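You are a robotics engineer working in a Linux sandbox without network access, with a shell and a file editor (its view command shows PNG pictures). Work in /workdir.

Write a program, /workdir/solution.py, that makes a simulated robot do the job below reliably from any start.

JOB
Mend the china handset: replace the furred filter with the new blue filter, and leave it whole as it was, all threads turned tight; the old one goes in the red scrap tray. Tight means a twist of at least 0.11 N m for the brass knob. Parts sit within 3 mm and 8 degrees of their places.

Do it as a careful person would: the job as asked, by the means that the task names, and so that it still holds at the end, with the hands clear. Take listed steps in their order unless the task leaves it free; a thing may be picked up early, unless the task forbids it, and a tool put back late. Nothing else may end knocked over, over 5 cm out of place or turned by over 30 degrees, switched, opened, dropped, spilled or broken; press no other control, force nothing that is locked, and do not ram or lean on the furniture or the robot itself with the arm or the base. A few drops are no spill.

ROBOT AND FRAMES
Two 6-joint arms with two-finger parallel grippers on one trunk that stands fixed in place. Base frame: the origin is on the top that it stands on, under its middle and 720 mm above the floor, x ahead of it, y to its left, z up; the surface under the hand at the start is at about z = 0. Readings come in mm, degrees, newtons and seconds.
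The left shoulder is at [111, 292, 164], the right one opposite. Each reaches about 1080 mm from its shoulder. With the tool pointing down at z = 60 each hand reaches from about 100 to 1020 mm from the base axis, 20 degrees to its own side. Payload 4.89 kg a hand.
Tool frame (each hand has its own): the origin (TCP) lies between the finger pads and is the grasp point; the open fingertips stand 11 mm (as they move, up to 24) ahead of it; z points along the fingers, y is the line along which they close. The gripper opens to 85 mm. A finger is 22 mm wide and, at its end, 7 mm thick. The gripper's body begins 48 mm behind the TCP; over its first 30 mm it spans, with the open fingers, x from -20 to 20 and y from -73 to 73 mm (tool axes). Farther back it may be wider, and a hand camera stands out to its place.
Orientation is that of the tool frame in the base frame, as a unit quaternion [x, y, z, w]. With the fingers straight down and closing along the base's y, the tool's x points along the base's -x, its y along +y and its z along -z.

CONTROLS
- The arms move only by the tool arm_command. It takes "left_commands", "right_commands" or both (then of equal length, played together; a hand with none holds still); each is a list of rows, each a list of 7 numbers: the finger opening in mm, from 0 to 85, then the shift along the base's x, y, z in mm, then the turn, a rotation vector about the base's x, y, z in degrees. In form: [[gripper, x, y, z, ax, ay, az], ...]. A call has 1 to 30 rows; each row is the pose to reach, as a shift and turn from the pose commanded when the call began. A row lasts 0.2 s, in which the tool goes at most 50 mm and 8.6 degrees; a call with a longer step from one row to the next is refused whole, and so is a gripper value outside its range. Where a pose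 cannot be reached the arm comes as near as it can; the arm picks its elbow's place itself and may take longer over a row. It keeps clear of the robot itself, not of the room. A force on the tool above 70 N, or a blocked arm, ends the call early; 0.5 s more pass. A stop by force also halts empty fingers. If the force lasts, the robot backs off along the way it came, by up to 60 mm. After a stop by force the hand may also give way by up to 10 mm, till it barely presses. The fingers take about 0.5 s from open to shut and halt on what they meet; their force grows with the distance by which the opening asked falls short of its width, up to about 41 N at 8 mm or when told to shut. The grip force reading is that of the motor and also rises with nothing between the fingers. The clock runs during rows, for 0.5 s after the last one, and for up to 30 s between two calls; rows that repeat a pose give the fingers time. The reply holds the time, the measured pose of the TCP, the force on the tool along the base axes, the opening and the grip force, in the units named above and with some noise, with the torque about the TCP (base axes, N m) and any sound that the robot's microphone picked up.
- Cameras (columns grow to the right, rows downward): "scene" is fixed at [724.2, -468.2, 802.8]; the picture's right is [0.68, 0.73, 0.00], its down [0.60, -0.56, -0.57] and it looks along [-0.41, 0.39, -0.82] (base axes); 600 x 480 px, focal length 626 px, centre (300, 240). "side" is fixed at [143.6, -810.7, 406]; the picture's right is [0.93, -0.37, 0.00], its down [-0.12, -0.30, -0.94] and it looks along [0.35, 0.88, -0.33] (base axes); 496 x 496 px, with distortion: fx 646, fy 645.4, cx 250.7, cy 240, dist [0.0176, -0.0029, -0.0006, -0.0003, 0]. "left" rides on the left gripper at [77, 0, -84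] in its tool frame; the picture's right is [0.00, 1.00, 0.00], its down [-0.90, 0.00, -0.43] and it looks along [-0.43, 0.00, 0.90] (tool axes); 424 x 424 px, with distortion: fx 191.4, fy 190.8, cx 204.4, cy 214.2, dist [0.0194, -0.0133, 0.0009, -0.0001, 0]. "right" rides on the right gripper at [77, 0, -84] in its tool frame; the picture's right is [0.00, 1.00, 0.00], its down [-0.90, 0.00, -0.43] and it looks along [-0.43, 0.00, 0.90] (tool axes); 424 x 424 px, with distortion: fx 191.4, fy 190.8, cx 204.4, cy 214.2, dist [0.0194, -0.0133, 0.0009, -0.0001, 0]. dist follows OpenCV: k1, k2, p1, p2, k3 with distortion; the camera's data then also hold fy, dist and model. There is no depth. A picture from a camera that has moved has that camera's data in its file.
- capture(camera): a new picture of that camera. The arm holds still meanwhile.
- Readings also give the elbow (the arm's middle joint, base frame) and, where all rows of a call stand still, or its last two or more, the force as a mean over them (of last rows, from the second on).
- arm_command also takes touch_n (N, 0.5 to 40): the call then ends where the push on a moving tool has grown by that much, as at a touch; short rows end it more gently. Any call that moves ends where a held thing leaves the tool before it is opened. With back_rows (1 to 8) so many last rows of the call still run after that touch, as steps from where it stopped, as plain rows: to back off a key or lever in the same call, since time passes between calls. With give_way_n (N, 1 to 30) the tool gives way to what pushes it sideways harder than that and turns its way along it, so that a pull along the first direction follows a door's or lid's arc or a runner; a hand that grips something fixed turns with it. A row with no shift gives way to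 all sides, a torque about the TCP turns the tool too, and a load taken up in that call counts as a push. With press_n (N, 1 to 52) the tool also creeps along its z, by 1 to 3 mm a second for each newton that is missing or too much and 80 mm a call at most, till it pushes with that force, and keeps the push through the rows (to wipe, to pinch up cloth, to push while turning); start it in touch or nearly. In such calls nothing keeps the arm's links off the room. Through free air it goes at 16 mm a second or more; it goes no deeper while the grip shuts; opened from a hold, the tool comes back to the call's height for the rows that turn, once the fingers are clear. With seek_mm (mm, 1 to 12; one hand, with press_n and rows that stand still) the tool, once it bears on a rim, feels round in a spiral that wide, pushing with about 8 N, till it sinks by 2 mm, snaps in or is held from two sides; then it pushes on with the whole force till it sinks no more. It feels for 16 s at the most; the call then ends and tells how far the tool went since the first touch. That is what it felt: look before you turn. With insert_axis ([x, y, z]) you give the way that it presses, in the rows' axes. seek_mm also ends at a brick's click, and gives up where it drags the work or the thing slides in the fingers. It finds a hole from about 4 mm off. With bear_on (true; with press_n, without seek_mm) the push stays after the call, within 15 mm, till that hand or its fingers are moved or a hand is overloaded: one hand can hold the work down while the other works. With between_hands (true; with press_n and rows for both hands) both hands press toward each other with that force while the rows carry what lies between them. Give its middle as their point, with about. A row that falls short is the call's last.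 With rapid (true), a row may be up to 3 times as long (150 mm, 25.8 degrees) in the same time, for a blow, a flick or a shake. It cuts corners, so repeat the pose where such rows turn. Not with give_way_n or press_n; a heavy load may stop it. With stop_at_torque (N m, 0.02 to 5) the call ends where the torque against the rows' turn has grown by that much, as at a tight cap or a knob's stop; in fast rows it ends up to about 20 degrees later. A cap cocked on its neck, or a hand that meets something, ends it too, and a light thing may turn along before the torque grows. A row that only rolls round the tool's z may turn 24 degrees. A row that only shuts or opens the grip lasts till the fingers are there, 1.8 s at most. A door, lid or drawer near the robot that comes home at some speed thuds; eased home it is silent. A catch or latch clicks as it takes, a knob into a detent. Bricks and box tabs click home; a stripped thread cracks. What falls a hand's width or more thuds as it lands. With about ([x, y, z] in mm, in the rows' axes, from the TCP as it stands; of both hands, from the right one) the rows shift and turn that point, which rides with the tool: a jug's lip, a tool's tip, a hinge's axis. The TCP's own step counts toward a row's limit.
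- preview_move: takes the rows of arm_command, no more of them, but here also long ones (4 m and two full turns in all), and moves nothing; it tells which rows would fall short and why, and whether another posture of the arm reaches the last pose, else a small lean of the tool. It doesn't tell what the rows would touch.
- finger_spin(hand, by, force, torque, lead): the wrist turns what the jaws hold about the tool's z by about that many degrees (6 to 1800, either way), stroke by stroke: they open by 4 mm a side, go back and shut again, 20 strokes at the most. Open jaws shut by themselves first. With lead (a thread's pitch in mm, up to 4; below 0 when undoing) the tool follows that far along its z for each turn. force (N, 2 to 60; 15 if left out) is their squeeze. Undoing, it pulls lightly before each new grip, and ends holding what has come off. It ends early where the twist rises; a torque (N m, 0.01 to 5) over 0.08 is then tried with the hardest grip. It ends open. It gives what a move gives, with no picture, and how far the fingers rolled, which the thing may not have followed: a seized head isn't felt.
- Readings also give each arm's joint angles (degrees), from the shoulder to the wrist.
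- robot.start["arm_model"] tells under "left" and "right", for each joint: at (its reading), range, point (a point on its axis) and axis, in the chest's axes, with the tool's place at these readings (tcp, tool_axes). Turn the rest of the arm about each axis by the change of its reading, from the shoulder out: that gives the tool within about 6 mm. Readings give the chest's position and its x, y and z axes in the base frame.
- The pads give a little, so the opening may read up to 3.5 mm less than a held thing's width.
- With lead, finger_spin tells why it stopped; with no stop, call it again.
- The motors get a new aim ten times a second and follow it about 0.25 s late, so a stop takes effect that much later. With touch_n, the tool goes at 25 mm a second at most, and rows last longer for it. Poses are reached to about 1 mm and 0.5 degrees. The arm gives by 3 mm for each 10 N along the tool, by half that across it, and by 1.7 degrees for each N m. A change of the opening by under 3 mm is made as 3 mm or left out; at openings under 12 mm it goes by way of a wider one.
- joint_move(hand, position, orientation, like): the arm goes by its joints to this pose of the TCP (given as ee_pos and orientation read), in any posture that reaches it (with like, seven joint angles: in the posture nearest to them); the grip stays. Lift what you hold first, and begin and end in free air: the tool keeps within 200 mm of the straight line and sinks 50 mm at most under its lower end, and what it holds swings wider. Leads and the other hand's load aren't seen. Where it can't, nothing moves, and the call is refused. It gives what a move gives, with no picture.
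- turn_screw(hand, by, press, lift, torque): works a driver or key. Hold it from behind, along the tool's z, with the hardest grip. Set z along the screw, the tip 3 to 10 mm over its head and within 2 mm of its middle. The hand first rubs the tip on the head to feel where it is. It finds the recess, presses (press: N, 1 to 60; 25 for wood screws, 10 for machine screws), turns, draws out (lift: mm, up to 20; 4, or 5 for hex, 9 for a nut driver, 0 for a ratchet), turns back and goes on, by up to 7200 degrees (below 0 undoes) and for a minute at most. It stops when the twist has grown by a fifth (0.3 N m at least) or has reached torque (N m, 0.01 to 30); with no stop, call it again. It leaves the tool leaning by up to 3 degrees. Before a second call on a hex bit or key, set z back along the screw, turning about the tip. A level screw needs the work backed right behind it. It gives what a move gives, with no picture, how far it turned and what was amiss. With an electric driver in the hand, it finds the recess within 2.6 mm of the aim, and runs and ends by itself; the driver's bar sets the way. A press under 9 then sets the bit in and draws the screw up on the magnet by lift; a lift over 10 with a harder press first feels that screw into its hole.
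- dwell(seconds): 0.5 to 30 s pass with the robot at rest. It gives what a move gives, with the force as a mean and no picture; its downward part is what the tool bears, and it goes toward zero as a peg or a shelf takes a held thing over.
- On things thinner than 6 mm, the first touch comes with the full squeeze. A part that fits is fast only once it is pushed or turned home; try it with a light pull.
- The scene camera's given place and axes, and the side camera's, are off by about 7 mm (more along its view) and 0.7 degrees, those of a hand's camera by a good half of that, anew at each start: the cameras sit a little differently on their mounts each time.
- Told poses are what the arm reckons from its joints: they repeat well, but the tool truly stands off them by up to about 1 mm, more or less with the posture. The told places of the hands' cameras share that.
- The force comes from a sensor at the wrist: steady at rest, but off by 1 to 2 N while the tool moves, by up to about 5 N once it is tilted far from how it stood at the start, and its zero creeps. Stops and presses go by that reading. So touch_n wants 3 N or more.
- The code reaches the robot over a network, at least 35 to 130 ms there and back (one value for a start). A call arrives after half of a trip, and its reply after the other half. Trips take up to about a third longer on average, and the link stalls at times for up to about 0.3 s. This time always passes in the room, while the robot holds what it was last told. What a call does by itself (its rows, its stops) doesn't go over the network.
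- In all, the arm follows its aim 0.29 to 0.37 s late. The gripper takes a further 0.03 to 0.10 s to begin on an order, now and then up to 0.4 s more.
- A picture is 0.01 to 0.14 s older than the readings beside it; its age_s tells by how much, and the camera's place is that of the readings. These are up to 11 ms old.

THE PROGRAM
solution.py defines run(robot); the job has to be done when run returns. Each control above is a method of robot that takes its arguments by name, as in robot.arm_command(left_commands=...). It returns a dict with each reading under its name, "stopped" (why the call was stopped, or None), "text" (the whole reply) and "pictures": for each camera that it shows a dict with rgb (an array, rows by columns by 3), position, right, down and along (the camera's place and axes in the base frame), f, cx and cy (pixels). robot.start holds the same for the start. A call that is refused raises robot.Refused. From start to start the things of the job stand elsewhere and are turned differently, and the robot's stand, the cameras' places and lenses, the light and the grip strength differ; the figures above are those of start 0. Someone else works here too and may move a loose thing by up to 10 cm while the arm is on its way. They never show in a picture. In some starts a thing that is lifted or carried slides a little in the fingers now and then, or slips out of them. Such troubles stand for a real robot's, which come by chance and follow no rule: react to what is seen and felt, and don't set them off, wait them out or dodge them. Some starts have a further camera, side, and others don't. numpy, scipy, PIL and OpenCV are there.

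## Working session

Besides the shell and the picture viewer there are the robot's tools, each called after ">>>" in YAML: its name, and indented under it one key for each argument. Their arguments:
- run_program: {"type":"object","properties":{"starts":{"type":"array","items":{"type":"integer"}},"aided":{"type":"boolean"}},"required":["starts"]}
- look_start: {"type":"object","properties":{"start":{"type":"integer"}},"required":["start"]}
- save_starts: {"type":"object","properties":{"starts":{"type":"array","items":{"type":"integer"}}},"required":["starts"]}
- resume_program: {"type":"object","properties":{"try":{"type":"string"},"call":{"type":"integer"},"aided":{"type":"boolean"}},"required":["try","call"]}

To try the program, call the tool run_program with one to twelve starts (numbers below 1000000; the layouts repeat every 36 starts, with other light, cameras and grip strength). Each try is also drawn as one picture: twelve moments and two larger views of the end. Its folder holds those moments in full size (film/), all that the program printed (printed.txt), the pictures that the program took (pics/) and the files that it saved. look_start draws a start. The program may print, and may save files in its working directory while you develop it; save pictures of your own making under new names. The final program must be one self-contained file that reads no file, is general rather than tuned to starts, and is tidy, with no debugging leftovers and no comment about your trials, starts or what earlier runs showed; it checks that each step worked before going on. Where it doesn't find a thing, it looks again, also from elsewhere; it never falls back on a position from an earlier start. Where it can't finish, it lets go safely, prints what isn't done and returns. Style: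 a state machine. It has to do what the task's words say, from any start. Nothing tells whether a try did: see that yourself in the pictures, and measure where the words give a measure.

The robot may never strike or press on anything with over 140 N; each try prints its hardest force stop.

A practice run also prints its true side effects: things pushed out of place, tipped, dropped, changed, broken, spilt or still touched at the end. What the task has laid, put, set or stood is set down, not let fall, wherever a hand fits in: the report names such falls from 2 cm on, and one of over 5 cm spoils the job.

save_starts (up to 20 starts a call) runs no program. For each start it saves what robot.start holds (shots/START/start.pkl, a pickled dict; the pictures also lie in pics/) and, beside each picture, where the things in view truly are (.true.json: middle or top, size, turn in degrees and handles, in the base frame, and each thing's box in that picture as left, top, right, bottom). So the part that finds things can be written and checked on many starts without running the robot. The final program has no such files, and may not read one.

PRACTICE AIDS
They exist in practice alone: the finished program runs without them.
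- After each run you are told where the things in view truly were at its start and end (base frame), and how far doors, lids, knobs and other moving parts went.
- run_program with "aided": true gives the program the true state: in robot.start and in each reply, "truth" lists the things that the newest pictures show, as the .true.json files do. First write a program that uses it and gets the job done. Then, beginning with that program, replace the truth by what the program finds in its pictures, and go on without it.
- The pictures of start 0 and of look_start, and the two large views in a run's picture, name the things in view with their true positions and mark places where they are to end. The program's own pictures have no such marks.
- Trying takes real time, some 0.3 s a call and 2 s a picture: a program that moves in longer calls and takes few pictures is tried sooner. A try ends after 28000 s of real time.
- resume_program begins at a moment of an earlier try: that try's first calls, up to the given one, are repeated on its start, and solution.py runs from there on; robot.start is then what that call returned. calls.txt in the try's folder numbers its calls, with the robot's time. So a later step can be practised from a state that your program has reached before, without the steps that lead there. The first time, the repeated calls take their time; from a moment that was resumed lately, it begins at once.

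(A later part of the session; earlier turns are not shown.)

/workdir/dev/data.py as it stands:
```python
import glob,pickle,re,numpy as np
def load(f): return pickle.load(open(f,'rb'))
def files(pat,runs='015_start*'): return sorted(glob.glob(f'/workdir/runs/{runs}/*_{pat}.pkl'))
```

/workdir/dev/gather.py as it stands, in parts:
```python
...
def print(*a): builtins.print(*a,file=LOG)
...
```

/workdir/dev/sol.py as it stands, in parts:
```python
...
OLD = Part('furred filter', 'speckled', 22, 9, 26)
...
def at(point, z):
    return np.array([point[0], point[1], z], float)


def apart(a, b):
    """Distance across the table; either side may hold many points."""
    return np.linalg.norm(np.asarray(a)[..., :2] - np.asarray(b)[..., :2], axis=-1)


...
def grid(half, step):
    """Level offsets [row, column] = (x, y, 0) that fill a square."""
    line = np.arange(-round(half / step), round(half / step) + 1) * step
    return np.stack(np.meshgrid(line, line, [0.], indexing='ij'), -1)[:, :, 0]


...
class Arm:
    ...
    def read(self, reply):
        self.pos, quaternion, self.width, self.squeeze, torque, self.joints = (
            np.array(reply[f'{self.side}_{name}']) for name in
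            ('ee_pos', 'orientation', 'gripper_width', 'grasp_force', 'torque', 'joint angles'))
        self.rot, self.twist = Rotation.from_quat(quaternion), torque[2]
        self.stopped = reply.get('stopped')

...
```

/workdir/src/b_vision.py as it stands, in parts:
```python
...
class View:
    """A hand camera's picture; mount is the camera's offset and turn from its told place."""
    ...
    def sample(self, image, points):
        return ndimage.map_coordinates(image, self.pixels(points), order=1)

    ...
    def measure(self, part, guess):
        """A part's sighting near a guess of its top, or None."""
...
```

```bash
cd /workdir && cat dev/wrap.py; cat dev/sm.sh; cat dev/ed.py; cat dev/pk.py; ls runs | tail -30; W=170 dev/sm.sh 019_start262 1 120
```

```text
# ---- DEV LOGGING WRAPPER
import pickle, traceback, time as _time
_run = run
_DROPS = 3
_LOG = None
def _log(*a):
    _LOG.write(' '.join(str(x) for x in a) + '\n'); _LOG.flush()
def _f(v, n=1):
    return '[' + ' '.join(f'{x:.{n}f}' for x in np.ravel(v)) + ']'
class _Spy:
    def __init__(s, robot):
        s.r, s.start, s.Refused, s.n, s.t, s.truth = robot, robot.start, robot.Refused, 0, 0, None
        s.rng = np.random.default_rng(int(abs(sum(robot.start['left_ee_pos']) * 10)))
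        s.carrying, s.carries = None, 0
        s.drops = set(int(x) for x in s.rng.choice(np.arange(1, 23), _DROPS, replace=False))
    def __getattr__(s, name):
        def call(**kw):
            s.n += 1
            if name == 'arm_command' and s.carrying:
                s.carries += 1
                key = [k for k in kw if k.endswith('commands')][0]; rows = kw[key]
                if s.carries in s.drops and len(rows) > 2:
                    k = int(s.rng.integers(max(1, len(rows) // 2 if abs(rows[-1][3]) > 25 and abs(rows[-1][1]) + abs(rows[-1][2]) < 3 else 1), len(rows)))
                    wide = 2 * s.carrying.radius + 8
                    more = (rows + rows[-1:] * 2)[k:k + 2]
                    kw[key] = rows[:k] + [[wide] + r[1:] for r in more] + [[wide] + more[-1][1:]] * 2 + [[0] + more[-1][1:]] * 4
                    _log('!!! INJECT drop', s.carrying.name, 'row', k, 'of', len(rows), _f(rows[k][1:4], 0))
            try:
                rep = getattr(s.r, name)(**kw)
            except s.r.Refused as e:
                _log(f'  #{s.n} {name} REFUSED {e}'); raise
            s.t = rep.get('time', s.t)
            if name == 'preview_move':
                if 'fall short' in rep['text']: _log(f'  #{s.n} preview short', rep['text'][:150].replace('\n', ' '))
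                return rep
            if name == 'capture':
                cam = kw['camera']
                s.truth = rep.get('truth')
                pickle.dump(dict(pic=rep['pictures'][cam], truth=s.truth), open(f'p{s.n:03d}_{cam}.pkl', 'wb'))
                _log(f'  #{s.n} capture {cam}')
                return rep
            side = kw.get('hand') or ('left' if 'left_commands' in kw else 'right')
            rows = kw.get(side + '_commands')
            extra = {k: v for k, v in kw.items() if not k.endswith('commands') and k != 'hand'}
            _log(f'  #{s.n} t{s.t:.0f} {name[:4]} {side[0]}', f'{len(rows)}r {_f(rows[-1], 0)}' if rows else '', extra or '',
                 '->', _f(rep[side + '_ee_pos']), 'w', rep[side + '_gripper_width'], 'g', rep[side + '_grasp_force'],
                 'F', _f(rep[side + '_contact_force'], 0), 'Tz', rep[side + '_torque'][2],
                 ('STOP ' + rep['stopped'][:(400 if name == 'finger_spin' else 60)]) if rep.get('stopped') else '',
                 ('rolled %s' % rep.get('fingers rolled')) if name == 'finger_spin' else '',
                 *[f'{k}={rep[k]}' for k in rep if 'sound' in k or 'heard' in k])
            return rep
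        return call
_NAMES = {'furred filter': 'furred', 'blue filter': 'blue filter', 'green swirl disc': 'green', 'black nozzle disc': 'black', 'spray rose': 'rose', 'brass knob': 'knob', 'head of the handset': 'rose'}
def _patch(spy):
    measure = View.measure
    def m(self, part, guess):
        seen = measure(self, part, guess)
        tr = ''
        if spy.truth:
            things = spy.truth['things'] if isinstance(spy.truth, dict) else spy.truth
            for t in things:
                if _NAMES[part.name] in t['name'] and 'centre' in t and part is not FLANGE:
                    tr = f"true {_f(t['centre'])} yaw {t.get('yaw')} tilt {t.get('tilt')}"
        _log('     measure', part.name, _f(guess), '->', seen and f'{_f(seen.top)} s{seen.score:.2f} tilt {seen.tilt:.1f} spin {seen.spin:.1f}', tr)
        return seen
    View.measure = m
    def trace(cls, name, show=lambda r: ''):
        fn = getattr(cls, name)
        def w(self, *a, **k):
            _log(f'* {name}', *[getattr(x, 'name', getattr(x, 'side', None)) or (_f(x) if isinstance(x, np.ndarray) else x) for x in a])
            r = fn(self, *a, **k)
            if show(r): _log(f'   = {name}', show(r))
            return r
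        w.__name__ = name
        setattr(cls, name, w)
    for name in 'survey unscrew strip scrap fit tighten inspect recover search calibrate grasp slip_on steady_handle park'.split():
        trace(Job, name)
    trace(Job, 'find_tray', lambda t: f'{_f(t.centre)} {t.yaw:.1f}')
    trace(Job, 'pick_up', str); trace(Job, 'knob_resists', str); trace(Job, 'lower', str)
    trace(Job, 'aim_at_stud', lambda r: _f(r[0]) + _f(r[1]))
    carry = Job.carry
    def c(self, arm, *a):
        spy.carrying = arm.load
        try: return carry(self, arm, *a)
        finally: spy.carrying = None
    Job.carry = c
    init = Trouble.__init__
    def ti(self, *a):
        _log('!!! TROUBLE', *a); Exception.__init__(self, *a)
    Trouble.__init__ = ti
    fm = fit_mount
    def f(*a):
        r = fm(*a); _log('   = mount', _f(r[0], 2), _f(r[1])); return r
    globals()['fit_mount'] = f
def run(robot):
    global _LOG
    _LOG = open('log.txt', 'w')
    np.set_printoptions(suppress=True, precision=1)
    spy = _Spy(robot); _patch(spy)
    try:
        _run(spy)
    except Exception:
        _log(traceback.format_exc()); print(traceback.format_exc()[-600:])
    print('calls', spy.n, 'time', spy.t)
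#!/bin/sh
# compact log: sm.sh run from to
sed -n "${2:-1},${3:-9999}p" runs/$1/log.txt | grep -v "capture" | sed 's/np.float64//g; s/stopped in row \([0-9]*\) ([a-z]* hand)/row\1/; s/arm_ //; s/  */ /g; s/ true \[/ T[/; s/\.0\b//g' | cut -c1-${W:-150}
def sub(p,*pairs):
    p='/workdir/'+p; s=open(p).read()
    for a,b in pairs:
        assert s.count(a)==1,(p,a,s.count(a))
        s=s.replace(a,b)
    open(p,'w').write(s)
def between(p,a,b,new):
    p='/workdir/'+p; s=open(p).read(); assert s.count(a)==1,(a,s.count(a)); i=s.index(a); j=s.index(b,i) if b else len(s)
    open(p,'w').write(s[:i]+new+s[j:])
import sys,pickle,numpy as np
from PIL import Image,ImageDraw
out,cols,scale=sys.argv[1],int(sys.argv[2]),float(sys.argv[3]); files=sys.argv[4:]
crop=None
if files[0].startswith('crop='): crop=eval(files[0][5:]); files=files[1:]
ims=[]
for f in files:
    im=Image.fromarray(pickle.load(open(f,'rb'))['pic']['rgb'])
    if crop: im=im.crop(crop)
    im=im.resize((int(im.width*scale),int(im.height*scale)),Image.LANCZOS); ImageDraw.Draw(im).text((3,3),f.split('start')[-1],fill=(255,255,0)); ims.append(im)
w,h=ims[0].size; M=Image.new('RGB',(w*cols,h*((len(ims)+cols-1)//cols)))
for i,im in enumerate(ims): M.paste(im,(w*(i%cols),h*(i//cols)))
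M.save(out)
017_start194
017_start196
017_start201
017_start202
017_start205
017_start214
018_start183
018_start187
018_start193
018_start201
018_start221
018_start224
018_start226
018_start233
018_start239
018_start240
018_start245
018_start249
019_start253
019_start258
019_start261
019_start262
019_start264
019_start267
019_start270
019_start271
019_start272
019_start279
019_start280
019_start283
* survey
 #1 t1 l 2r [85 0 0 2 0 0 0] -> [560.6 -14.1 340.2] w 85.2 g 0.1 F [-0 0 -0] Tz -0.01 
 #2 t3 l 7r [85 -211 0 0 0 0 0] -> [349.6 -14 340.4] w 85.2 g 0 F [1 0 0] Tz 0 
 #3 t6 l 12r [85 0 434 -40 0 0 0] -> [350.1 420.3 299.9] w 85.2 g 0 F [0 -0 -0] Tz -0.02 
 #4 t8 r 2r [85 0 0 24 0 0 0] -> [415.2 -541 340] w 85.2 g 0 F [-1 -0 -0] Tz -0.01 
 #5 t9 r 3r [85 -75 0 0 0 0 0] -> [340.4 -540.8 339.7] w 85.2 g 0 F [-0 -1 0] Tz 0 
 #6 t11 r 7r [85 -0 201 -40 0 0 0] -> [339.5 -339.8 300.2] w 85.2 g 0.1 F [-0 -1 1] Tz -0.01 
* search left spray rose [250 40 57]
 #7 t14 l 11r [85 -40 -380 -100 0 0 0] -> [310 40.4 200.2] w 85.2 g 0 F [0 1 -0] Tz 0.01 
 #9 t16 l 6r [85 -114 -101 -95 0 0 0] -> [196.1 -60.7 105] w 85.2 g 0 F [1 0 -0] Tz 0 
 measure spray rose [196 -59 57] -> [196.6 -58.7 57] s0.93 tilt 0.6 spin 90.2 T[198 -58 42] yaw -90 tilt 0
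* calibrate right
 #11 t21 l 15r [85 154 481 195 0 0 0] -> [349.6 420 300.1] w 85.2 g 0.1 F [0 -0 -0] Tz -0.01 
 #12 t24 r 11r [85 -143 281 -195 0 0 0] -> [195.7 -58.7 104.9] w 85.2 g 0 F [-0 -1 1] Tz -0.01 
 measure spray rose [193.6 -58.7 57] -> [193.9 -58.1 57] s0.94 tilt 0.7 spin 90.2 T[198 -58 42] yaw -90 tilt 0
 #14 t27 r 5r [85 57 1 115 0 0 0] -> [253.5 -58.6 220.3] w 85.2 g 0 F [-1 -1 0] Tz 0 
 measure spray rose [192.4 -59.6 57] -> [192.6 -59.4 57] s0.91 tilt 0.4 spin 90.3 T[198 -58 42] yaw -90 tilt 0
 #16 t32 r 13r [85 -60 -20 -115 0 0 -90] -> [194.3 -77.8 104.8] w 85.2 g 0.1 F [-1 -0 1] Tz 0 
 measure spray rose [198.4 -53.6 57] -> [197.9 -53.7 57] s0.90 tilt 0.7 spin 90.2 T[198 -58 42] yaw -90 tilt 0
 #18 t37 r 13r [85 -0 20 0 0 0 90] -> [193.9 -58.2 104.5] w 85.2 g 0.1 F [-1 -1 0] Tz -0.01 
 measure spray rose [193.9 -58.1 57] -> [193.8 -58.1 57] s0.94 tilt 0.5 spin 90.2 T[198 -58 42] yaw -90 tilt 0
 #20 t42 r 13r [85 -0 20 0 0 0 90] -> [194.3 -38.3 104.6] w 85.2 g 0.1 F [-1 -0 0] Tz 0 
 measure spray rose [198.4 -62.6 57] -> [197.9 -62 57] s0.94 tilt 0.7 spin 90.2 T[198 -58 42] yaw -90 tilt 0
 = mount [-1.15 2.74 2.58 0.39 -0.49 -0.33] [197.9 -57.9 0]
* find_tray right
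 #22 t47 r 13r [85 120 -300 95 0 0 -90] -> [313.6 -338.2 200] w 85.2 g 0 F [-0 0 0] Tz 0 
 #24 t48 r 2r [85 8 -31 0 0 0 0] -> [321.7 -369 200.1] w 85.2 g 0.1 F [-1 0 0] Tz -0.02 
 = find_tray [193.7 -369.1 4] 95.8
* calibrate left
 #26 t50 r 4r [85 18 29 100 0 0 0] -> [339.7 -340 299.8] w 85.2 g 0 F [0 -0 0] Tz -0.02 
 #27 t54 l 15r [85 -152 -478 -195 0 0 0] -> [197.8 -57.9 104.7] w 85.2 g 0.1 F [0 0 -0] Tz -0.01 
 measure spray rose [196.4 -57.9 57] -> [196.8 -58.6 57] s0.93 tilt 0.7 spin 90.1 T[198 -58 42] yaw -90 tilt 0
 #29 t57 l 5r [85 59 -1 115 0 0 0] -> [257.7 -58.3 220.4] w 85.2 g 0.1 F [0 0 -1] Tz -0.01 
 measure spray rose [193.8 -60.1 57] -> [195.1 -59.5 57] s0.89 tilt 0.5 spin 90.2 T[198 -58 42] yaw -90 tilt 0
 #31 t62 l 13r [85 -60 -20 -115 0 0 -90] -> [196.5 -78.8 104.8] w 85.2 g 0.1 F [0 0 0] Tz 0 
 measure spray rose [196.8 -55.6 57] -> [197.1 -56.4 57] s0.90 tilt 0.7 spin 90.1 T[198 -58 42] yaw -90 tilt 0
 #33 t67 l 13r [85 0 20 0 0 0 90] -> [197.1 -58.5 104.5] w 85.2 g 0.1 F [0 -0 -0] Tz 0 
 measure spray rose [196.8 -58.6 57] -> [196.8 -58.6 57] s0.93 tilt 0.5 spin 90.1 T[198 -58 42] yaw -90 tilt 0
 #35 t72 l 13r [85 -0 20 0 0 0 90] -> [197.2 -38.6 105.3] w 85.2 g 0 F [0 0 -0] Tz 0.01 
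 measure spray rose [198.3 -58.6 57] -> [199 -58.9 57] s0.92 tilt 0.8 spin 90.1 T[198 -58 42] yaw -90 tilt 0
 = mount [0.24 -0.23 1.87 0.54 -0.28 -0.25] [198 -57.7 0]
* find_tray left
 #37 t77 l 13r [85 91 261 95 0 0 -90] -> [287.4 221.8 200] w 85.2 g 0 F [0 -0 0] Tz 0 
 #39 t79 l 3r [85 -36 -50 0 0 0 0] -> [251.4 172.6 200.2] w 85.2 g 0.1 F [0 0 0] Tz 0.01 
 = find_tray [191.5 172.4 4] 96.9
* search left blue filter [191.5 172.4 13]
 #41 t80 l 2r [85 0 -0 -0 0 0 0] -> [251.4 172.7 200.2] w 85.2 g 0 F [0 0 -0] Tz 0 
 #43 t82 l 4r [85 -60 -17 -95 0 0 0] -> [191.2 155.4 104.9] w 85.2 g 0.1 F [0 0 -0] Tz 0.01 
 measure blue filter [191.5 155.9 13] -> [191.3 155.3 13] s0.98 tilt 0.9 spin -0 T[191 155 9] yaw -75 tilt 0
* unscrew
 #45 t85 l 7r [85 7 -213 0 0 0 0] -> [197.6 -57.6 104.7] w 85.2 g 0.1 F [0 0 -0] Tz 0 
 measure spray rose [198 -57.7 57] -> [197.9 -57.8 57] s0.93 tilt 0.2 spin 90 T[198 -58 42] yaw -90 tilt 0
* steady_handle
 #47 preview short right hand would fall short: row 1, 2 (row 1: the arm would meet the robot's body; short by 20 mm and 7 degrees; another posture of the arm reache
 #48 preview short right hand would fall short: row 2 (row 2: the arm would meet the robot's body; short by 18 mm and 0 degrees; no clear posture reaches the last po
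 #50 t90 r 14r [38 -115 124 -193 23 0 87] -> [224.6 -215.2 107.9] w 38.4 g 0 F [-0 -1 -0] Tz -0.05 
 measure spray rose [197.9 -57.8 57] -> [197.9 -57.8 57] s0.93 tilt 0.1 spin 90 T[198 -58 42] yaw -90 tilt 0
 #52 t95 r 6r [38 -20 20 -75 0 0 0] {'touch_n': 8} -> [204.1 -195.6 33.3] w 38.4 g 0.1 F [-2 0 0] Tz -0.05 
 #53 t96 r 3r [0 0 0 0 0 0 0] -> [204.1 -195.6 33.3] w 26.8 g 38.8 F [-1 0 1] Tz -0.07 
 measure spray rose [197.9 -57.8 57] -> [197.5 -57.7 57] s0.93 tilt 0.6 spin 90.5 T[198 -58 42] yaw -90 tilt 1
* grasp left brass knob [197.5 -57.7 71.5]
 #55 t99 l 2r [33 -0 -0 3 0 0 0] -> [198.2 -58 108.1] w 33.2 g 0.1 F [0 0 -1] Tz 0.01 
 #56 t100 l 4r [33 -0 0 -23 0 0 0] {'touch_n': 6} -> [197.4 -57.5 85.4] w 33.2 g 0.1 F [0 0 -0] Tz 0.02 
 #57 t102 l 3r [0 0 0 0 0 0 0] -> [197.5 -57.8 85.7] w 20 g 39 F [0 -1 1] Tz 0.01 
 #58 t165 fing l {'by': -1800, 'force': 30, 'lead': -1} -> [197 -57.6 87.4] w 30 g 0 F [0 0 -0] Tz 0 rolled -810
 #59 t240 fing l {'by': -1800, 'force': 30, 'lead': -1} -> [197.7 -57.2 89.2] w 30.8 g 0.1 F [0 0 -0] Tz -0.01 rolled -900
 #60 t284 fing l {'by': -1800, 'force': 30, 'lead': -1} -> [198 -57.3 95.5] w 20 g 38.5 F [0 -0 -0] Tz 0.01 STOP it has come off its thread and is still held rolled -540
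 #61 t286 l 3r [0 0 0 6 0 0 0] {'touch_n': 8} -> [197.9 -56.9 101.3] w 20 g 38.6 F [0 -0 -1] Tz 0 
* park left
* lower left [227.5 22.3 0] [0 0 0]
 #62 t287 l 2r [0 0 0 1 0 0 0] -> [197.8 -56.9 102.1] w 20 g 38.9 F [1 -0 -1] Tz -0.01 
 #63 t290 l 13r [0 30 79 0 0 -0 -89] -> [227.4 22.5 101.9] w 20 g 38.5 F [0 -0 -1] Tz -0.01 
 #64 t294 l 15r [0 0 -0 -66 0 0 0] {'touch_n': 6} -> [227.5 22 36.3] w 20 g 39 F [0 -0 -0] Tz 0.01 
 #65 t296 l 7r [0 0 0 -14 0 0 0] {'touch_n': 4} -> [227.8 22 27.3] w 20 g 38.8 F [0 -0 0] Tz 0 STOP row6: the force on the tool changed 
 = lower True
 #66 t297 l 3r [33 0 0 0 0 0 0] -> [227.7 22.1 27.3] w 32.8 g 0 F [0 -0 -0] Tz 0 
 #67 t299 r 3r [40 0 0 0 0 0 0] -> [204 -195.6 32.8] w 40.4 g 0.1 F [0 0 0] Tz 0.02 
 #68 t300 r 3r [40 18 -18 67 0 0 0] -> [221.9 -213.9 99.6] w 40.4 g 0.1 F [-1 -0 -0] Tz -0.06 
 #69 t301 r 2r [40 0 0 5 0 0 0] -> [221.6 -214.1 104.9] w 40.4 g 0.1 F [-1 -0 -0] Tz -0.06 
 #70 t305 r 14r [85 118 -126 195 -23 -0 -87] -> [340.1 -339.6 299.6] w 85.2 g 0.1 F [-1 -1 0] Tz -0.02 
 #71 t306 l 3r [33 0 0 78 0 0 0] -> [227.7 21.8 104.8] w 32.8 g 0.1 F [0 -0 -1] Tz 0 
 #72 t307 l 2r [85 0 0 0 -0 0 -0] -> [227.9 21.9 104.7] w 85.2 g 0.1 F [0 0 -1] Tz -0.02 
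 measure brass knob [224.9 22.1 14.5] -> [227 22.5 14.5] s0.84 tilt 0 spin 0 T[227 22 7] yaw -91 tilt 0
* strip
 #74 t309 l 4r [85 -30 -80 0 0 0 0] -> [197.5 -57.4 104.5] w 85.2 g 0.1 F [0 -0 0] Tz 0 
 measure spray rose [197.5 -57.7 57] -> [198.1 -57.2 57] s0.93 tilt 0.1 spin 90.1 T[198 -58 42] yaw -90 tilt 0
* grasp left spray rose [198.1 -57.2 57]
 #76 t311 l 2r [71 1 0 -10 0 0 0] -> [198.1 -56.6 94.5] w 71.2 g 0.1 F [0 0 -0] Tz -0.01 
 #77 t314 l 6r [71 -0 -0 -39 0 0 0] {'touch_n': 6} -> [198.1 -56.9 55.7] w 71.2 g 0 F [0 0 -1] Tz 0 
 #78 t315 l 3r [0 0 0 0 0 0 0] -> [198.1 -56.9 56] w 58 g 38.4 F [0 0 0] Tz 0 
* park left
* lower left [278.1 -27.2 0] [0 0 0]
 #79 t317 l 6r [0 0 0 48 0 0 0] -> [197.8 -56.8 104] w 58 g 39.1 F [-0 -0 -2] Tz -0.01 
 #80 t319 l 4r [0 80 30 0 0 0 0] -> [277.7 -27.2 104.2] w 58 g 39 F [-0 -0 -1] Tz -0.01 
 #81 t323 l 15r [0 0 0 -66 0 0 0] {'touch_n': 6} -> [278.1 -27.2 38.3] w 58 g 38.6 F [-0 -0 -1] Tz 0.01 
 #82 t324 l 7r [0 0 0 -14 0 0 0] {'touch_n': 4} -> [278.2 -27.4 29.9] w 58 g 38.4 F [-0 0 0] Tz 0.01 STOP row6: the force on the tool changed 
 = lower True
```

```bash
cd /workdir && grep -n "INJECT\|TROUBLE" runs/019_start262/log.txt; n=$(grep -n "INJECT drop furred" runs/019_start262/log.txt | head -1 | cut -d: -f1); W=150 dev/sm.sh 019_start262 $((n-12)) $((n+60)); cat dev/drops.py
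```

```text
182:!!! INJECT drop furred filter row 3 of 6 [0 0 38]
184:!!! TROUBLE the furred filter has slipped out of the fingers
234:!!! TROUBLE the furred filter was not found
270:!!! TROUBLE the furred filter was not found
308:!!! TROUBLE the furred filter was not found
368:!!! TROUBLE the furred filter was not found
390:!!! TROUBLE the right hand did not get through: out of reach
393:!!! TROUBLE the right hand did not get through: out of reach
 #116 t375 r 2r [85 -0 -0 0 0 0 0] -> [322.2 -368.7 200] w 85.2 g 0.1 F [0 -0 1] Tz 0 
 = find_tray [194.2 -369.1 4] 96.2
 #118 t378 r 10r [85 -124 312 -95 0 0 0] -> [197.4 -57 104.9] w 85.2 g 0 F [-1 -1 1] Tz 0 
 measure head of the handset [197.9 -57.3 26] -> [197.7 -57.4 26] s0.85 tilt 0 spin 0 
* grasp right furred filter [197.7 -57.4 35]
 #120 t379 r 2r [57 -0 -0 -39 0 0 0] -> [197.7 -57.9 66.2] w 57.2 g 0.2 F [-0 -0 0] Tz 0.01 
 #121 t381 r 4r [57 -0 0 -17 0 0 0] {'touch_n': 6} -> [197.5 -57.6 48.8] w 57.2 g 0.1 F [-0 -1 1] Tz -0.01 
 #122 t383 r 3r [0 0 0 0 0 0 0] -> [197.6 -57.5 49] w 44 g 38.5 F [1 -1 0] Tz 0 
* lower right [212.9 -362 4] [20.8 -8.3 21.7]
!!! INJECT drop furred filter row 3 of 6 [0 0 38]
 #123 t386 r 11r [0 0 0 48 0 0 0] -> [197.7 -57.3 97.1] w 0 g 31.7 F [-0 0 0] Tz 0 
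!!! TROUBLE the furred filter has slipped out of the fingers
* recover
 #124 t388 r 3r [57 0 0 0 0 0 0] -> [197.7 -57.3 97] w 57.2 g 0 F [-1 0 0] Tz -0.01 
 #125 t389 r 2r [57 0 0 8 0 0 0] -> [197.7 -57.4 104.6] w 57.2 g 0 F [-0 -1 1] Tz -0.02 
 #126 t390 r 2r [85 0 0 0 0 0 0] -> [197.6 -57.3 105.4] w 85.2 g 0 F [-1 -1 1] Tz -0.01 
 measure furred filter [199.2 -57.4 35] -> None T[197 -57 31] yaw -89 tilt 0
 #128 t392 r 2r [85 0 0 -0 0 0 0] -> [197.6 -57.3 105.4] w 85.2 g 0 F [-1 -1 1] Tz -0.01 
 measure furred filter [188.7 -60.3 9] -> [197.6 -59.7 9] s0.61 tilt 0 spin 0 T[197 -57 31] yaw -89 tilt 0
 #130 t395 r 11r [85 142 -283 195 0 0 0] -> [339.7 -339.9 300.3] w 85.2 g 0.1 F [-1 -0 1] Tz -0.01 
 #131 t399 l 15r [85 -152 -477 -195 0 0 0] -> [197.6 -57.2 104.7] w 85.2 g 0.2 F [0 0 -0] Tz 0 
 measure head of the handset [197.7 -55.9 26] -> [196.9 -56.8 26] s0.85 tilt 0 spin 0 
* scrap
* find_tray right
 #133 t403 l 15r [85 152 477 195 0 0 0] -> [350 420.4 300.3] w 85.2 g 0.1 F [-0 0 -1] Tz -0.01 
 #134 t404 r 4r [85 -18 -29 -100 0 0 0] -> [322.3 -368.6 199.5] w 85.2 g 0.1 F [-1 -1 1] Tz -0.01 
 #136 t406 r 2r [85 -0 -0 0 0 0 0] -> [322.3 -368.6 199.6] w 85.2 g 0 F [-1 -1 1] Tz 0 
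 = find_tray [194.2 -369.1 4] 96.3
* pick_up right furred filter
 #138 t409 r 10r [85 -125 309 -95 0 0 0] -> [197.5 -60 105] w 85.2 g 0 F [-0 -1 1] Tz 0.01 
 #140 t412 r 11r [64 0 0 0 0 0 -75] -> [197.9 -59.6 104.5] w 64.3 g 0.1 F [-1 0 0] Tz -0.01 
 #141 t414 r 4r [64 -0 -0 -41 0 0 0] -> [198.2 -59.5 63.7] w 64.3 g 0 F [-1 0 1] Tz 0.01 
 measure furred filter [199.1 -61.2 9] -> [202.3 -69.8 9] s0.61 tilt 0 spin 0 T[197 -57 31] yaw -89 tilt 0
 #143 t416 r 3r [64 0 0 41 0 0 0] -> [197.7 -59.8 105.4] w 64.3 g 0.1 F [-1 -2 1] Tz 0 
 #144 t419 r 11r [85 5 -10 -0 0 0 75] -> [202.2 -69.2 105.2] w 85.2 g 0 F [-1 -1 1] Tz 0 
 #146 t422 r 11r [64 5 -13 -0 0 0 -70] -> [207.2 -83.3 105.2] w 64.3 g 0.1 F [-0 -0 1] Tz 0 
 #147 t424 r 4r [64 -0 0 -41 0 0 0] -> [207.2 -82.9 63.9] w 64.3 g 0 F [0 -1 1] Tz 0.01 
 measure furred filter [196.3 -77.3 9] -> None T[197 -57 31] yaw -89 tilt 0
* search right furred filter [202.3 -69.8 9]
 #149 t426 r 3r [64 0 0 41 0 0 0] -> [207.1 -83.2 105] w 64.3 g 0.1 F [-1 -1 0] Tz -0.01 
 #150 t428 r 11r [85 55 13 95 0 0 70] -> [262.8 -69.1 199.9] w 85.2 g 0 F [-1 -1 0] Tz -0.02 
 #152 t430 r 4r [85 -20 100 40 0 0 0] -> [241.4 30 239.3] w 85.2 g 0.1 F [-0 -1 1] Tz -0.02 
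 #154 t432 r 6r [85 0 -200 0 0 0 0] -> [242.4 -169.6 239.9] w 85.2 g 0.1 F [0 -0 1] Tz 0.01 
 #156 t435 r 6r [85 49 -116 -135 0 0 0] -> [290.6 -286 105.4] w 85.2 g 0 F [-1 -0 1] Tz 0 
 #158 t438 r 14r [85 -109 416 215 0 0 0] -> [182.1 130.1 320.4] w 85.2 g 0 F [-1 -1 1] Tz 0 
 #160 t442 r 12r [85 99 -400 -0 0 0 0] -> [280.1 -269.6 319.6] w 85.2 g 0.1 F [-0 -0 1] Tz 0 
 #162 t444 r 7r [85 12 -19 -215 0 0 0] -> [292.3 -289 105.1] w 85.2 g 0.1 F [-0 0 1] Tz 0.01 
!!! TROUBLE the furred filter was not found
* recover
 #164 t447 r 7r [85 48 -51 195 0 0 0] -> [340.1 -339.7 299.9] w 85.2 g 0 F [-0 -0 0] Tz -0.01 
 #165 t451 l 15r [85 -153 -477 -195 0 0 0] -> [196.4 -56.5 105] w 85.2 g 0 F [-0 0 -0] Tz -0.01 
 measure head of the handset [196.9 -56.8 26] -> [196.8 -56.6 26] s0.85 tilt 0 spin 0 
* scrap
* find_tray right
 #167 t455 l 15r [85 153 477 195 0 0 0] -> [349.9 419.5 299.8] w 85.2 g 0 F [0 -0 -1] Tz -0.01 
import pickle,glob,sys,re
N={'furred filter':'furred filter','blue filter':'blue filter','green swirl disc':'green swirl disc','black nozzle disc':'black nozzle disc','spray rose':'spray rose','brass knob':'brass knob'}
for r in sys.argv[1:]:
    L=open(f'/workdir/runs/{r}/log.txt').read().split('\n')
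    for i,l in enumerate(L):
        m=re.match(r'!!! INJECT drop (.*?) row (\d+) of (\d+) (.*)',l)
        if not m: continue
        pos=re.search(r'-> (\[.*?\])',L[i+1])[1]; res='?'
        for k in L[i:]:
            c=re.match(r'  #(\d+) capture (\w+)',k)
            if c:
                t=[t for t in pickle.load(open(f'/workdir/runs/{r}/p{int(c[1]):03d}_{c[2]}.pkl','rb'))['truth'] if t['name']==m[1]]
                if t: res=f"p{c[1]}{c[2][0]} {[int(x) for x in t[0]['centre']]} tilt {t[0]['tilt']}"; break
        print(r[-3:],m[1].split()[-2],m[2]+'/'+m[3],m[4],'tcp',re.sub(r'\.\d','',pos),'->',res)
```

```bash
cd /workdir && python3 dev/pk.py dev/o.png 3 2 "crop=(104,120,304,320)" runs/019_start262/p119_right.pkl runs/019_start262/p127_right.pkl runs/019_start262/p132_left.pkl; cat dev/t14.py; cat dev/vt.py | head -60; ls runs
```

```text
from vt import *
from collections import defaultdict
M=pickle.load(open('/tmp/mounts.pkl','rb')); R=defaultdict(list); rng=np.random.default_rng(0)
BELOW={'new':FLANGE,'green':NEW,'black':SWIRL,'rose':NOZZLE,'knob':ROSE}
def rec(k,s,T,yaw=0,P=None):
    if s is None: print('MISS',k,f[-30:]); return
    R[k].append([*(s.top-T),s.score,s.tilt,s.level,wrap(s.spin-yaw,P.period) if P and P.period>1 else 0])
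t0=time.time();n=0
for d in RUNS:
    for f in sorted(glob.glob(d+'/*.pkl')):
        m=re.search(r'_(look|put|on|aim)_(rose|black|green|new|knob|old)\.pkl',f)
        if not m: continue
        o=load(f); k=m[2]; P=PARTS[k]
        if k=='old' and (m[1]=='look' or int(f.split('/')[-1][:3])>70): continue
        v=View(o['pic'],M[d]); T=top(o['T'][k]); T[2]=o['T'][k]['centre'][2]+P.height/2 if m[1]=='aim' else min((P.height,P.height+4,P.seat+P.height),key=lambda z:abs(z-T[2])); T[1]-=.45
        n+=1
        if m[1]=='aim':
            rec('held '+k,v.measure(P,T+at(rng.normal(0,1.5,2),0)),T,o['T'][k]['yaw'],P)
            b=o['T']['body']; H=at(np.array(b['centre'])-72*heading(b['yaw']),0)+[0,-.45,0]
            B=BELOW[k]; s=v.find(B,B.seated(H),15); rec('below '+k,s,B.seated(H))
            if s: st=v.cylinder('brass',at(s.top,STUD_SHOULDER),3,6); rec('stud-below '+k,st,at(s.top,STUD_SHOULDER))
            hb=v.handle(H); R['handle '+k].append([hb-b['yaw'] if hb is not None else 99])
        else:
            rec(m[1]+' '+k+str(int(T[2]>33)),v.find(P,T+at(rng.normal(0,3,2),0),15),T,o['T'][k]['yaw'],P)
print((time.time()-t0)/n)
for k,v in sorted(R.items()): v=np.array(v,float); print(f'{k:17s}',len(v),'mean',v.mean(0),'sd',v.std(0),'min',v.min(0)[3:4],'max',v.max(0)[4:5])
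import sys,time; sys.path.insert(0,'/workdir/dev')
from data import *
exec(open('/workdir/src/a_head.py').read()+open('/workdir/src/b_vision.py').read())
np.set_printoptions(suppress=True,precision=2,linewidth=170)
PARTS={'knob':KNOB,'rose':ROSE,'black':NOZZLE,'green':SWIRL,'old':OLD,'new':NEW}
def top(t): return np.array([*t['centre'][:2],t['foot_top_z'][1]],float)
RUNS=sorted(glob.glob('/workdir/runs/015_start*'))
003_start0
004_start0
005_start0
006_start0
007_start0
008_start0
009_start0
010_start0
011_start0
012_start4
013_start14
013_start4
014_start14
014_start4
015_start101
015_start14
015_start36
015_start40
015_start43
015_start47
015_start55
015_start58
015_start64
015_start69
016_start144
016_start148
016_start158
017_start182
017_start183
017_start184
017_start187
017_start191
017_start193
017_start194
017_start196
017_start201
017_start202
017_start205
017_start214
018_start183
018_start187
018_start193
018_start201
018_start221
018_start224
018_start226
018_start233
018_start239
018_start240
018_start245
018_start249
019_start253
019_start258
019_start261
019_start262
019_start264
019_start267
019_start270
019_start271
019_start272
019_start279
019_start280
019_start283
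```

View /workdir/dev/o.png

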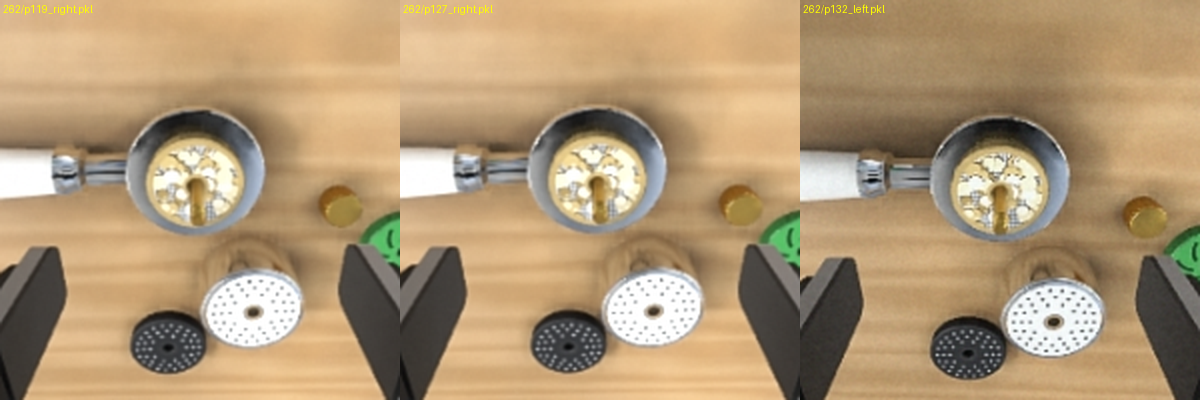

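```bash
cd /workdir && cat > dev/t16.py <<'EOF'
from vt import *
import re
rows={'on':[], 'off':[]}; files={'on':[], 'off':[]}
for d in sorted(glob.glob('/workdir/runs/01[789]_start*')):
    L=open(d+'/log.txt').read().split('\n')
    for i,l in enumerate(L):
        m=re.match(r'\s+measure head of the handset .* -> \[(.*?)\]',l)
        if not m: continue
        c=next(re.match(r'  #(\d+) capture (\w+)',k) for k in L[i::-1] if 'capture' in k)
        f=f'{d}/p{int(c[1]):03d}_{c[2]}.pkl'; o=pickle.load(open(f,'rb'))
        H=np.array(m[1].split(),float)
        old=[t for t in o['truth'] if t['name']=='furred filter']
        on=bool(old) and apart(old[0]['centre'],H)<4
        v=View(o['pic'],np.zeros(6))
        flat=grid(20,1); r=apart(flat,[0,0]); pts=at(H,35)+flat[(r>8)&(r<19)]
        s=v.measure(OLD,at(H,35))
        rows['on' if on else 'off'].append([v.sample(v.colours[c],pts).mean() for c in ('grey','speckled','black','white','brass')]+[s.score if s else 0]); files['on' if on else 'off'].append(f)
for k,v in rows.items():
    v=np.array(v); print(k,len(v),'\n min',v.min(0),'\n mean',v.mean(0),'\n max',v.max(0), (v[:,-1]>0).mean())
    print([files[k][i][14:] for i in np.argsort(v[:,0])[[0,1,2,-3,-2,-1]]])
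EOF
cd dev && python3 t16.py
```

```text
on 39 
 min [0.27 0.68 0.   0.27 0.03 0.  ] 
 mean [0.51 0.97 0.   0.51 0.06 0.07] 
 max [0.69 1.   0.   0.69 0.09 0.58] 0.1282051282051282
['018_start245/p116_right.pkl', '018_start239/p117_right.pkl', '018_start221/p115_right.pkl', '017_start196/p118_right.pkl', '019_start262/p132_left.pkl', '019_start262/p194_left.pkl']
off 39 
 min [0.81 0.   0.   0.06 0.   0.  ] 
 mean [0.86 0.   0.54 0.31 0.03 0.  ] 
 max [0.91 0.03 0.8  0.91 0.06 0.  ] 0.0
['019_start279/p167_left.pkl', '017_start196/p143_left.pkl', '018_start193/p141_left.pkl', '017_start187/p133_left.pkl', '017_start187/p132_left.pkl', '019_start270/p155_left.pkl']
```

```bash
cd /workdir && python3 dev/drops.py 019_start271 019_start272 019_start280 019_start258 019_start264 019_start267; grep -n "INJECT\|TROUBLE" runs/019_start271/log.txt
```

```text
271 swirl 4/5 [-96 21 30] tcp [281 -8 96] -> p156l [347, -28, 5] tilt 180
271 nozzle 1/4 [10 -67 5] tcp [282 -8 96] -> p204l [277, 49, 5] tilt 0
271 nozzle 6/8 [0 0 69] tcp [265 90 91] -> p241l [261, 95, 5] tilt 0
272 spray 1/4 [53 20 -0] tcp [328 22 103] -> p81l [359, 43, 16] tilt 180
280 brass 8/16 [-17 48 0] tcp [228 44 102] -> p67l [233, 35, 7] tilt 0
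280 swirl 2/6 [97 -15 -3] tcp [361 -25 80] -> p106l [295, -71, 5] tilt 0
280 blue 2/8 [34 -77 20] tcp [241 85 97] -> p145l [216, 93, 12] tilt 160
258 brass 2/4 [100 -30 0] tcp [317 42 102] -> p208l [287, 54, 64] tilt 0
264 brass 2/16 [-16 6 0] tcp [275 50 102] -> p68l [271, 38, 66] tilt 90
267 brass 10/16 [-58 22 0] tcp [233 64 102] -> p69l [246, 60, 7] tilt 0
267 spray 4/6 [0 0 48] tcp [297 40 103] -> p80l [298, 42, 42] tilt 0
267 brass 3/4 [72 -19 -0] tcp [317 39 102] -> p222l [300, 62, 67] tilt 90
229:!!! INJECT drop green swirl disc row 4 of 5 [-96 21 30]
231:!!! TROUBLE the green swirl disc has slipped out of the fingers
298:!!! INJECT drop black nozzle disc row 1 of 4 [10 -67 5]
300:!!! TROUBLE the black nozzle disc has slipped out of the fingers
353:!!! INJECT drop black nozzle disc row 6 of 8 [0 0 69]
355:!!! TROUBLE the black nozzle disc has slipped out of the fingers
438:!!! TROUBLE the brass knob has slipped out of the fingers
533:!!! TROUBLE the brass knob does not go over the stud
```

```bash
cd /workdir && cat > dev/t17.py <<'EOF'
from vt import *
import re
from PIL import Image
ims=[]
for f in ['018_start245/p116_right.pkl', '018_start239/p117_right.pkl', '017_start196/p118_right.pkl', '019_start262/p127_right.pkl']:
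    o=pickle.load(open('/workdir/runs/'+f,'rb')); v=View(o['pic'],np.zeros(6))
    ims.append(np.vstack([o['pic']['rgb'][130:290,124:284],np.repeat((v.colours['speckled'][130:290,124:284,None]*255).astype(np.uint8),3,2)]))
for f in ['019_start271/p156_left.pkl','019_start272/p081_left.pkl','019_start280/p145_left.pkl']:
    o=pickle.load(open('/workdir/runs/'+f,'rb')); ims.append(np.array(Image.fromarray(o['pic']['rgb']).resize((320,320))))
Image.fromarray(np.hstack(ims)).save('/workdir/dev/o.png')
EOF
cd dev && python3 t17.py; cd ..; W=150 dev/sm.sh 019_start271 229 262; echo; W=150 dev/sm.sh 019_start271 415 470
```

```text
!!! INJECT drop green swirl disc row 4 of 5 [-96 21 30]
 #152 t431 l 12r [0 -96 21 30 0 0 0] -> [281.7 -8 96.8] w 0 g 23 F [1 0 0] Tz 0 
!!! TROUBLE the green swirl disc has slipped out of the fingers
* recover
 #153 t432 l 3r [60 0 0 0 0 0 0] -> [281.7 -8 96.8] w 60.9 g 0.2 F [1 0 0] Tz 0 
 #154 t434 l 2r [60 0 0 8 0 0 0] -> [281.4 -8.1 105.2] w 60.9 g 0.1 F [-0 0 -0] Tz 0 
 #155 t435 l 2r [85 -35 -0 -0 0 0 0] -> [246.9 -8.2 104.8] w 85.3 g 0 F [1 0 0] Tz 0 
 #157 t436 l 2r [85 35 0 0 0 0 0] -> [282.5 -7.9 104.2] w 85.3 g 0 F [0 -0 0] Tz 0 
* search left green swirl disc [281.9 -8.3 9]
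 #159 t438 l 4r [85 60 -0 95 0 0 0] -> [341.8 -8.4 200.3] w 85.3 g 0 F [0 -0 0] Tz -0.01 
 #161 t439 l 4r [85 5 -21 -95 0 0 0] -> [346.2 -29.9 105.1] w 85.3 g 0.1 F [1 -0 1] Tz 0 
 measure green swirl disc [346.4 -27.8 9] -> [347 -28.9 9] s0.97 tilt 0.6 spin 35.2 T[347 -28 5] yaw -103 tilt 180
 #163 t441 l 4r [85 -99 21 -0 0 0 0] -> [246.8 -8.3 105] w 85.3 g 0.1 F [1 0 -0] Tz 0 
 measure blue filter [246.9 -8.5 35] -> [247.4 -9.1 35] s0.92 tilt 0.4 spin -0 T[248 -8 31] yaw 174 tilt 0
* fit
* pick_up left green swirl disc
 #165 t443 l 4r [85 100 -20 0 0 0 0] -> [347.1 -28.6 105] w 85.3 g 0.1 F [-0 0 -0] Tz -0.01 
 #167 t446 l 7r [67 -0 -0 0 0 0 -40] -> [347.2 -28.6 104.9] w 67.3 g 0.1 F [-0 -0 0] Tz 0 
 #168 t447 l 4r [67 -0 -0 -41 0 0 0] -> [347.4 -29.1 63.6] w 67.3 g 0 F [0 0 1] Tz 0.02 
 measure green swirl disc [345.5 -28.9 9] -> [349.4 -30.8 2.7] s0.89 tilt 1.5 spin 37.3 T[347 -28 5] yaw -103 tilt 180
* grasp left green swirl disc [349.4 -30.8 2.7] Grip(yaw=-40, lean=0, offset=(0), gap=6.5)
 #170 t449 l 2r [60 2 -2 -30 0 0 0] -> [349.2 -30.8 33.6] w 60.3 g 0.1 F [0 0 0] Tz 0 
 #171 t450 l 4r [60 0 0 -17 0 0 0] {'touch_n': 6} -> [349 -30.7 18.8] w 60.3 g 0.1 F [-0 -0 2] Tz 0.01 STOP row4: the force on the tool changed 
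 #172 t452 l 3r [60 0 0 0 0 0 0] -> [349 -30.7 18.9] w 60.3 g 0 F [-1 -0 1] Tz 0.01 
 #173 t453 l 4r [60 0 0 86 0 0 0] -> [349.2 -30.8 105.5] w 60.3 g 0.1 F [0 -0 -0] Tz 0 
 #174 t455 l 7r [85 -2 2 -0 0 -0 40] -> [347.3 -29 105] w 85.3 g 0.1 F [1 -0 0] Tz -0.01 
 #176 t458 l 9r [67 -0 0 0 0 0 -60] -> [347.4 -29.1 105] w 67.3 g 0 F [0 0 -0] Tz 0 
 #177 t460 l 4r [67 -0 0 -41 0 0 0] -> [346.7 -28.9 63.8] w 67.3 g 0.1 F [1 -0 1] Tz 0 

 measure spray rose [282.1 -8.7 105] -> [281.1 -9.2 105] s0.95 tilt 0.3 spin 96.1 T[282 -9 89] yaw -84 tilt 0
 = aim_at_stud [248 -8.2 0][-7.3 0 0]
* slip_on [248 -8.2 0] [-7.3 0 0]
 #278 t604 l 4r [0 -33 1 0 0 0 -7] -> [249 -7.1 103.5] w 57.7 g 27.3 F [1 -0 -0] Tz 0 
 #279 t609 l 19r [0 -0 -0 -51 0 0 0] {'touch_n': 5} -> [248.9 -8 55.9] w 57.7 g 27.9 F [0 -0 1] Tz 0 STOP row19: the force on the tool changed 
 #280 t610 l 3r [71 0 0 0 0 0 0] -> [248.9 -8 55.9] w 70.8 g 0.2 F [0 0 1] Tz 0.01 
 #281 t612 l 3r [71 0 0 49 0 0 0] -> [248.6 -7.7 104.9] w 70.8 g 0 F [0 0 -0] Tz -0.01 
 #282 t613 l 2r [85 -1 -0 0 0 0 7] -> [247.8 -7.9 104.8] w 84.7 g 0 F [0 0 0] Tz 0 
 measure spray rose [249.5 -8.2 57] -> [248.7 -8.7 57] s0.97 tilt 0.1 spin 89 T[249 -8 42] yaw -91 tilt 0
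* fit
* pick_up left brass knob
 #284 t615 l 4r [85 -31 78 0 0 0 0] -> [216.6 69.7 104.5] w 84.7 g 0 F [0 -0 0] Tz 0 
 #286 t617 l 2r [40 0 0 0 0 0 -5] -> [216.6 69.5 104.5] w 39.7 g 0.2 F [1 0 -0] Tz 0.01 
 #287 t618 l 3r [40 0 0 -35 0 0 0] -> [217.3 70.1 69.8] w 39.7 g 0.1 F [0 0 1] Tz 0.01 
 measure brass knob [214.1 69.8 14.5] -> [216.8 70.2 14.5] s0.87 tilt 0 spin 0 T[217 71 7] yaw -92 tilt 0
* grasp left brass knob [216.8 70.2 14.5] Grip(yaw=-5, lean=0, offset=(0), gap=6.5)
 #289 t619 l 2r [33 -0 0 -19 0 0 0] -> [216.2 70.2 51.1] w 32.8 g 0.1 F [0 -0 1] Tz 0.01 
 #290 t621 l 4r [33 0 -0 -23 0 0 0] {'touch_n': 6} -> [216.8 70.3 28.5] w 32.8 g 0 F [0 -0 0] Tz 0 
 #291 t623 l 3r [0 0 0 0 0 0 0] -> [216.8 70.3 28.4] w 20 g 28.8 F [0 0 0] Tz 0 
 = pick_up True
 #292 t624 l 9r [0 0 0 74 0 0 0] -> [216.7 70.3 83.5] w 0 g 23.7 F [0 -0 0] Tz -0.01 STOP row7: the held thing left the tool; 
!!! TROUBLE the brass knob has slipped out of the fingers
* recover
 #293 t626 l 3r [33 0 0 0 0 0 0] -> [216.7 70.3 83.5] w 32.8 g 0 F [-0 -0 -0] Tz -0.01 
 #294 t627 l 2r [33 0 0 22 0 0 0] -> [216.5 70.6 105.1] w 32.8 g 0 F [-0 0 0] Tz -0.01 
 #295 t628 l 2r [85 0 -0 -0 0 -0 5] -> [216.5 70.6 105] w 84.7 g 0 F [0 -0 -0] Tz -0.01 
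 measure brass knob [213.7 68.5 14.5] -> [216.4 69 14.5] s0.84 tilt 0 spin 0 T[217 70 7] yaw -77 tilt 0
 #297 t630 l 4r [85 31 -78 0 0 0 0] -> [247.9 -8.7 105.1] w 84.7 g 0 F [0 0 0] Tz -0.01 
 measure spray rose [248 -8.2 57] -> [248.4 -8.7 57] s0.97 tilt 0.3 spin 89 T[249 -8 42] yaw -91 tilt 0
* fit
* pick_up left brass knob
 #299 t632 l 4r [85 -32 77 -0 0 0 0] -> [216.2 68.9 105.1] w 84.7 g 0 F [-0 -0 -0] Tz 0 
 #301 t634 l 2r [40 0 0 -0 0 0 -5] -> [216.3 68.7 105] w 40.3 g 0.1 F [0 -0 0] Tz 0 
 #302 t636 l 3r [40 0 0 -35 0 0 0] -> [216.5 68.9 69.4] w 40.3 g 0 F [0 0 1] Tz 0.01 
 measure brass knob [213.4 69 14.5] -> [216 69.5 14.5] s0.86 tilt 0 spin 0 T[217 70 7] yaw -77 tilt 0
* grasp left brass knob [216 69.5 14.5] Grip(yaw=-5, lean=0, offset=(0), gap=6.5)
 #304 t637 l 2r [33 -0 0 -19 0 0 0] -> [215.9 70.3 51.4] w 33.1 g 0.1 F [0 0 0] Tz 0 
 #305 t639 l 4r [33 0 -0 -23 0 0 0] {'touch_n': 6} -> [216 69.9 27.9] w 33.1 g 0.1 F [0 0 0] Tz 0.01 
 #306 t640 l 3r [0 0 0 0 0 0 0] -> [216 69.9 27.9] w 19.1 g 28.7 F [0 0 0] Tz -0.01 
 = pick_up True
 #307 t643 l 9r [0 0 0 74 0 0 0] -> [215.6 69.8 102.1] w 19.7 g 28.4 F [0 0 -0] Tz 0 
 #308 t644 l 4r [0 52 -78 -0 0 0 5] -> [268.6 -8.7 101.9] w 19.7 g 29 F [0 0 -0] Tz -0.01 
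 measure spray rose [242.4 -8.7 57] -> [248.7 -8.5 57] s0.97 tilt 0.3 spin 89 T[249 -8 42] yaw -91 tilt 0
* steady_handle
 #311 t649 r 14r [38 -93 174 -192 12 -12 89] -> [246.9 -165.1 107.6] w 37.7 g 0.1 F [1 -0 -0] Tz 0.05 
 measure spray rose [242.7 -10 57] -> [248.6 -8.6 57] s0.97 tilt 0.3 spin 89 T[249 -8 42] yaw -91 tilt 0
 #313 t654 r 5r [38 0 21 -77 0 0 0] {'touch_n': 8} -> [247.2 -144.9 30.8] w 37.7 g 0.1 F [1 -0 -0] Tz 0.04 
 #314 t655 r 3r [0 0 0 0 0 0 0] -> [247.2 -145 30.9] w 26.7 g 28.4 F [0 -1 0] Tz 0.05 
* aim_at_stud
```

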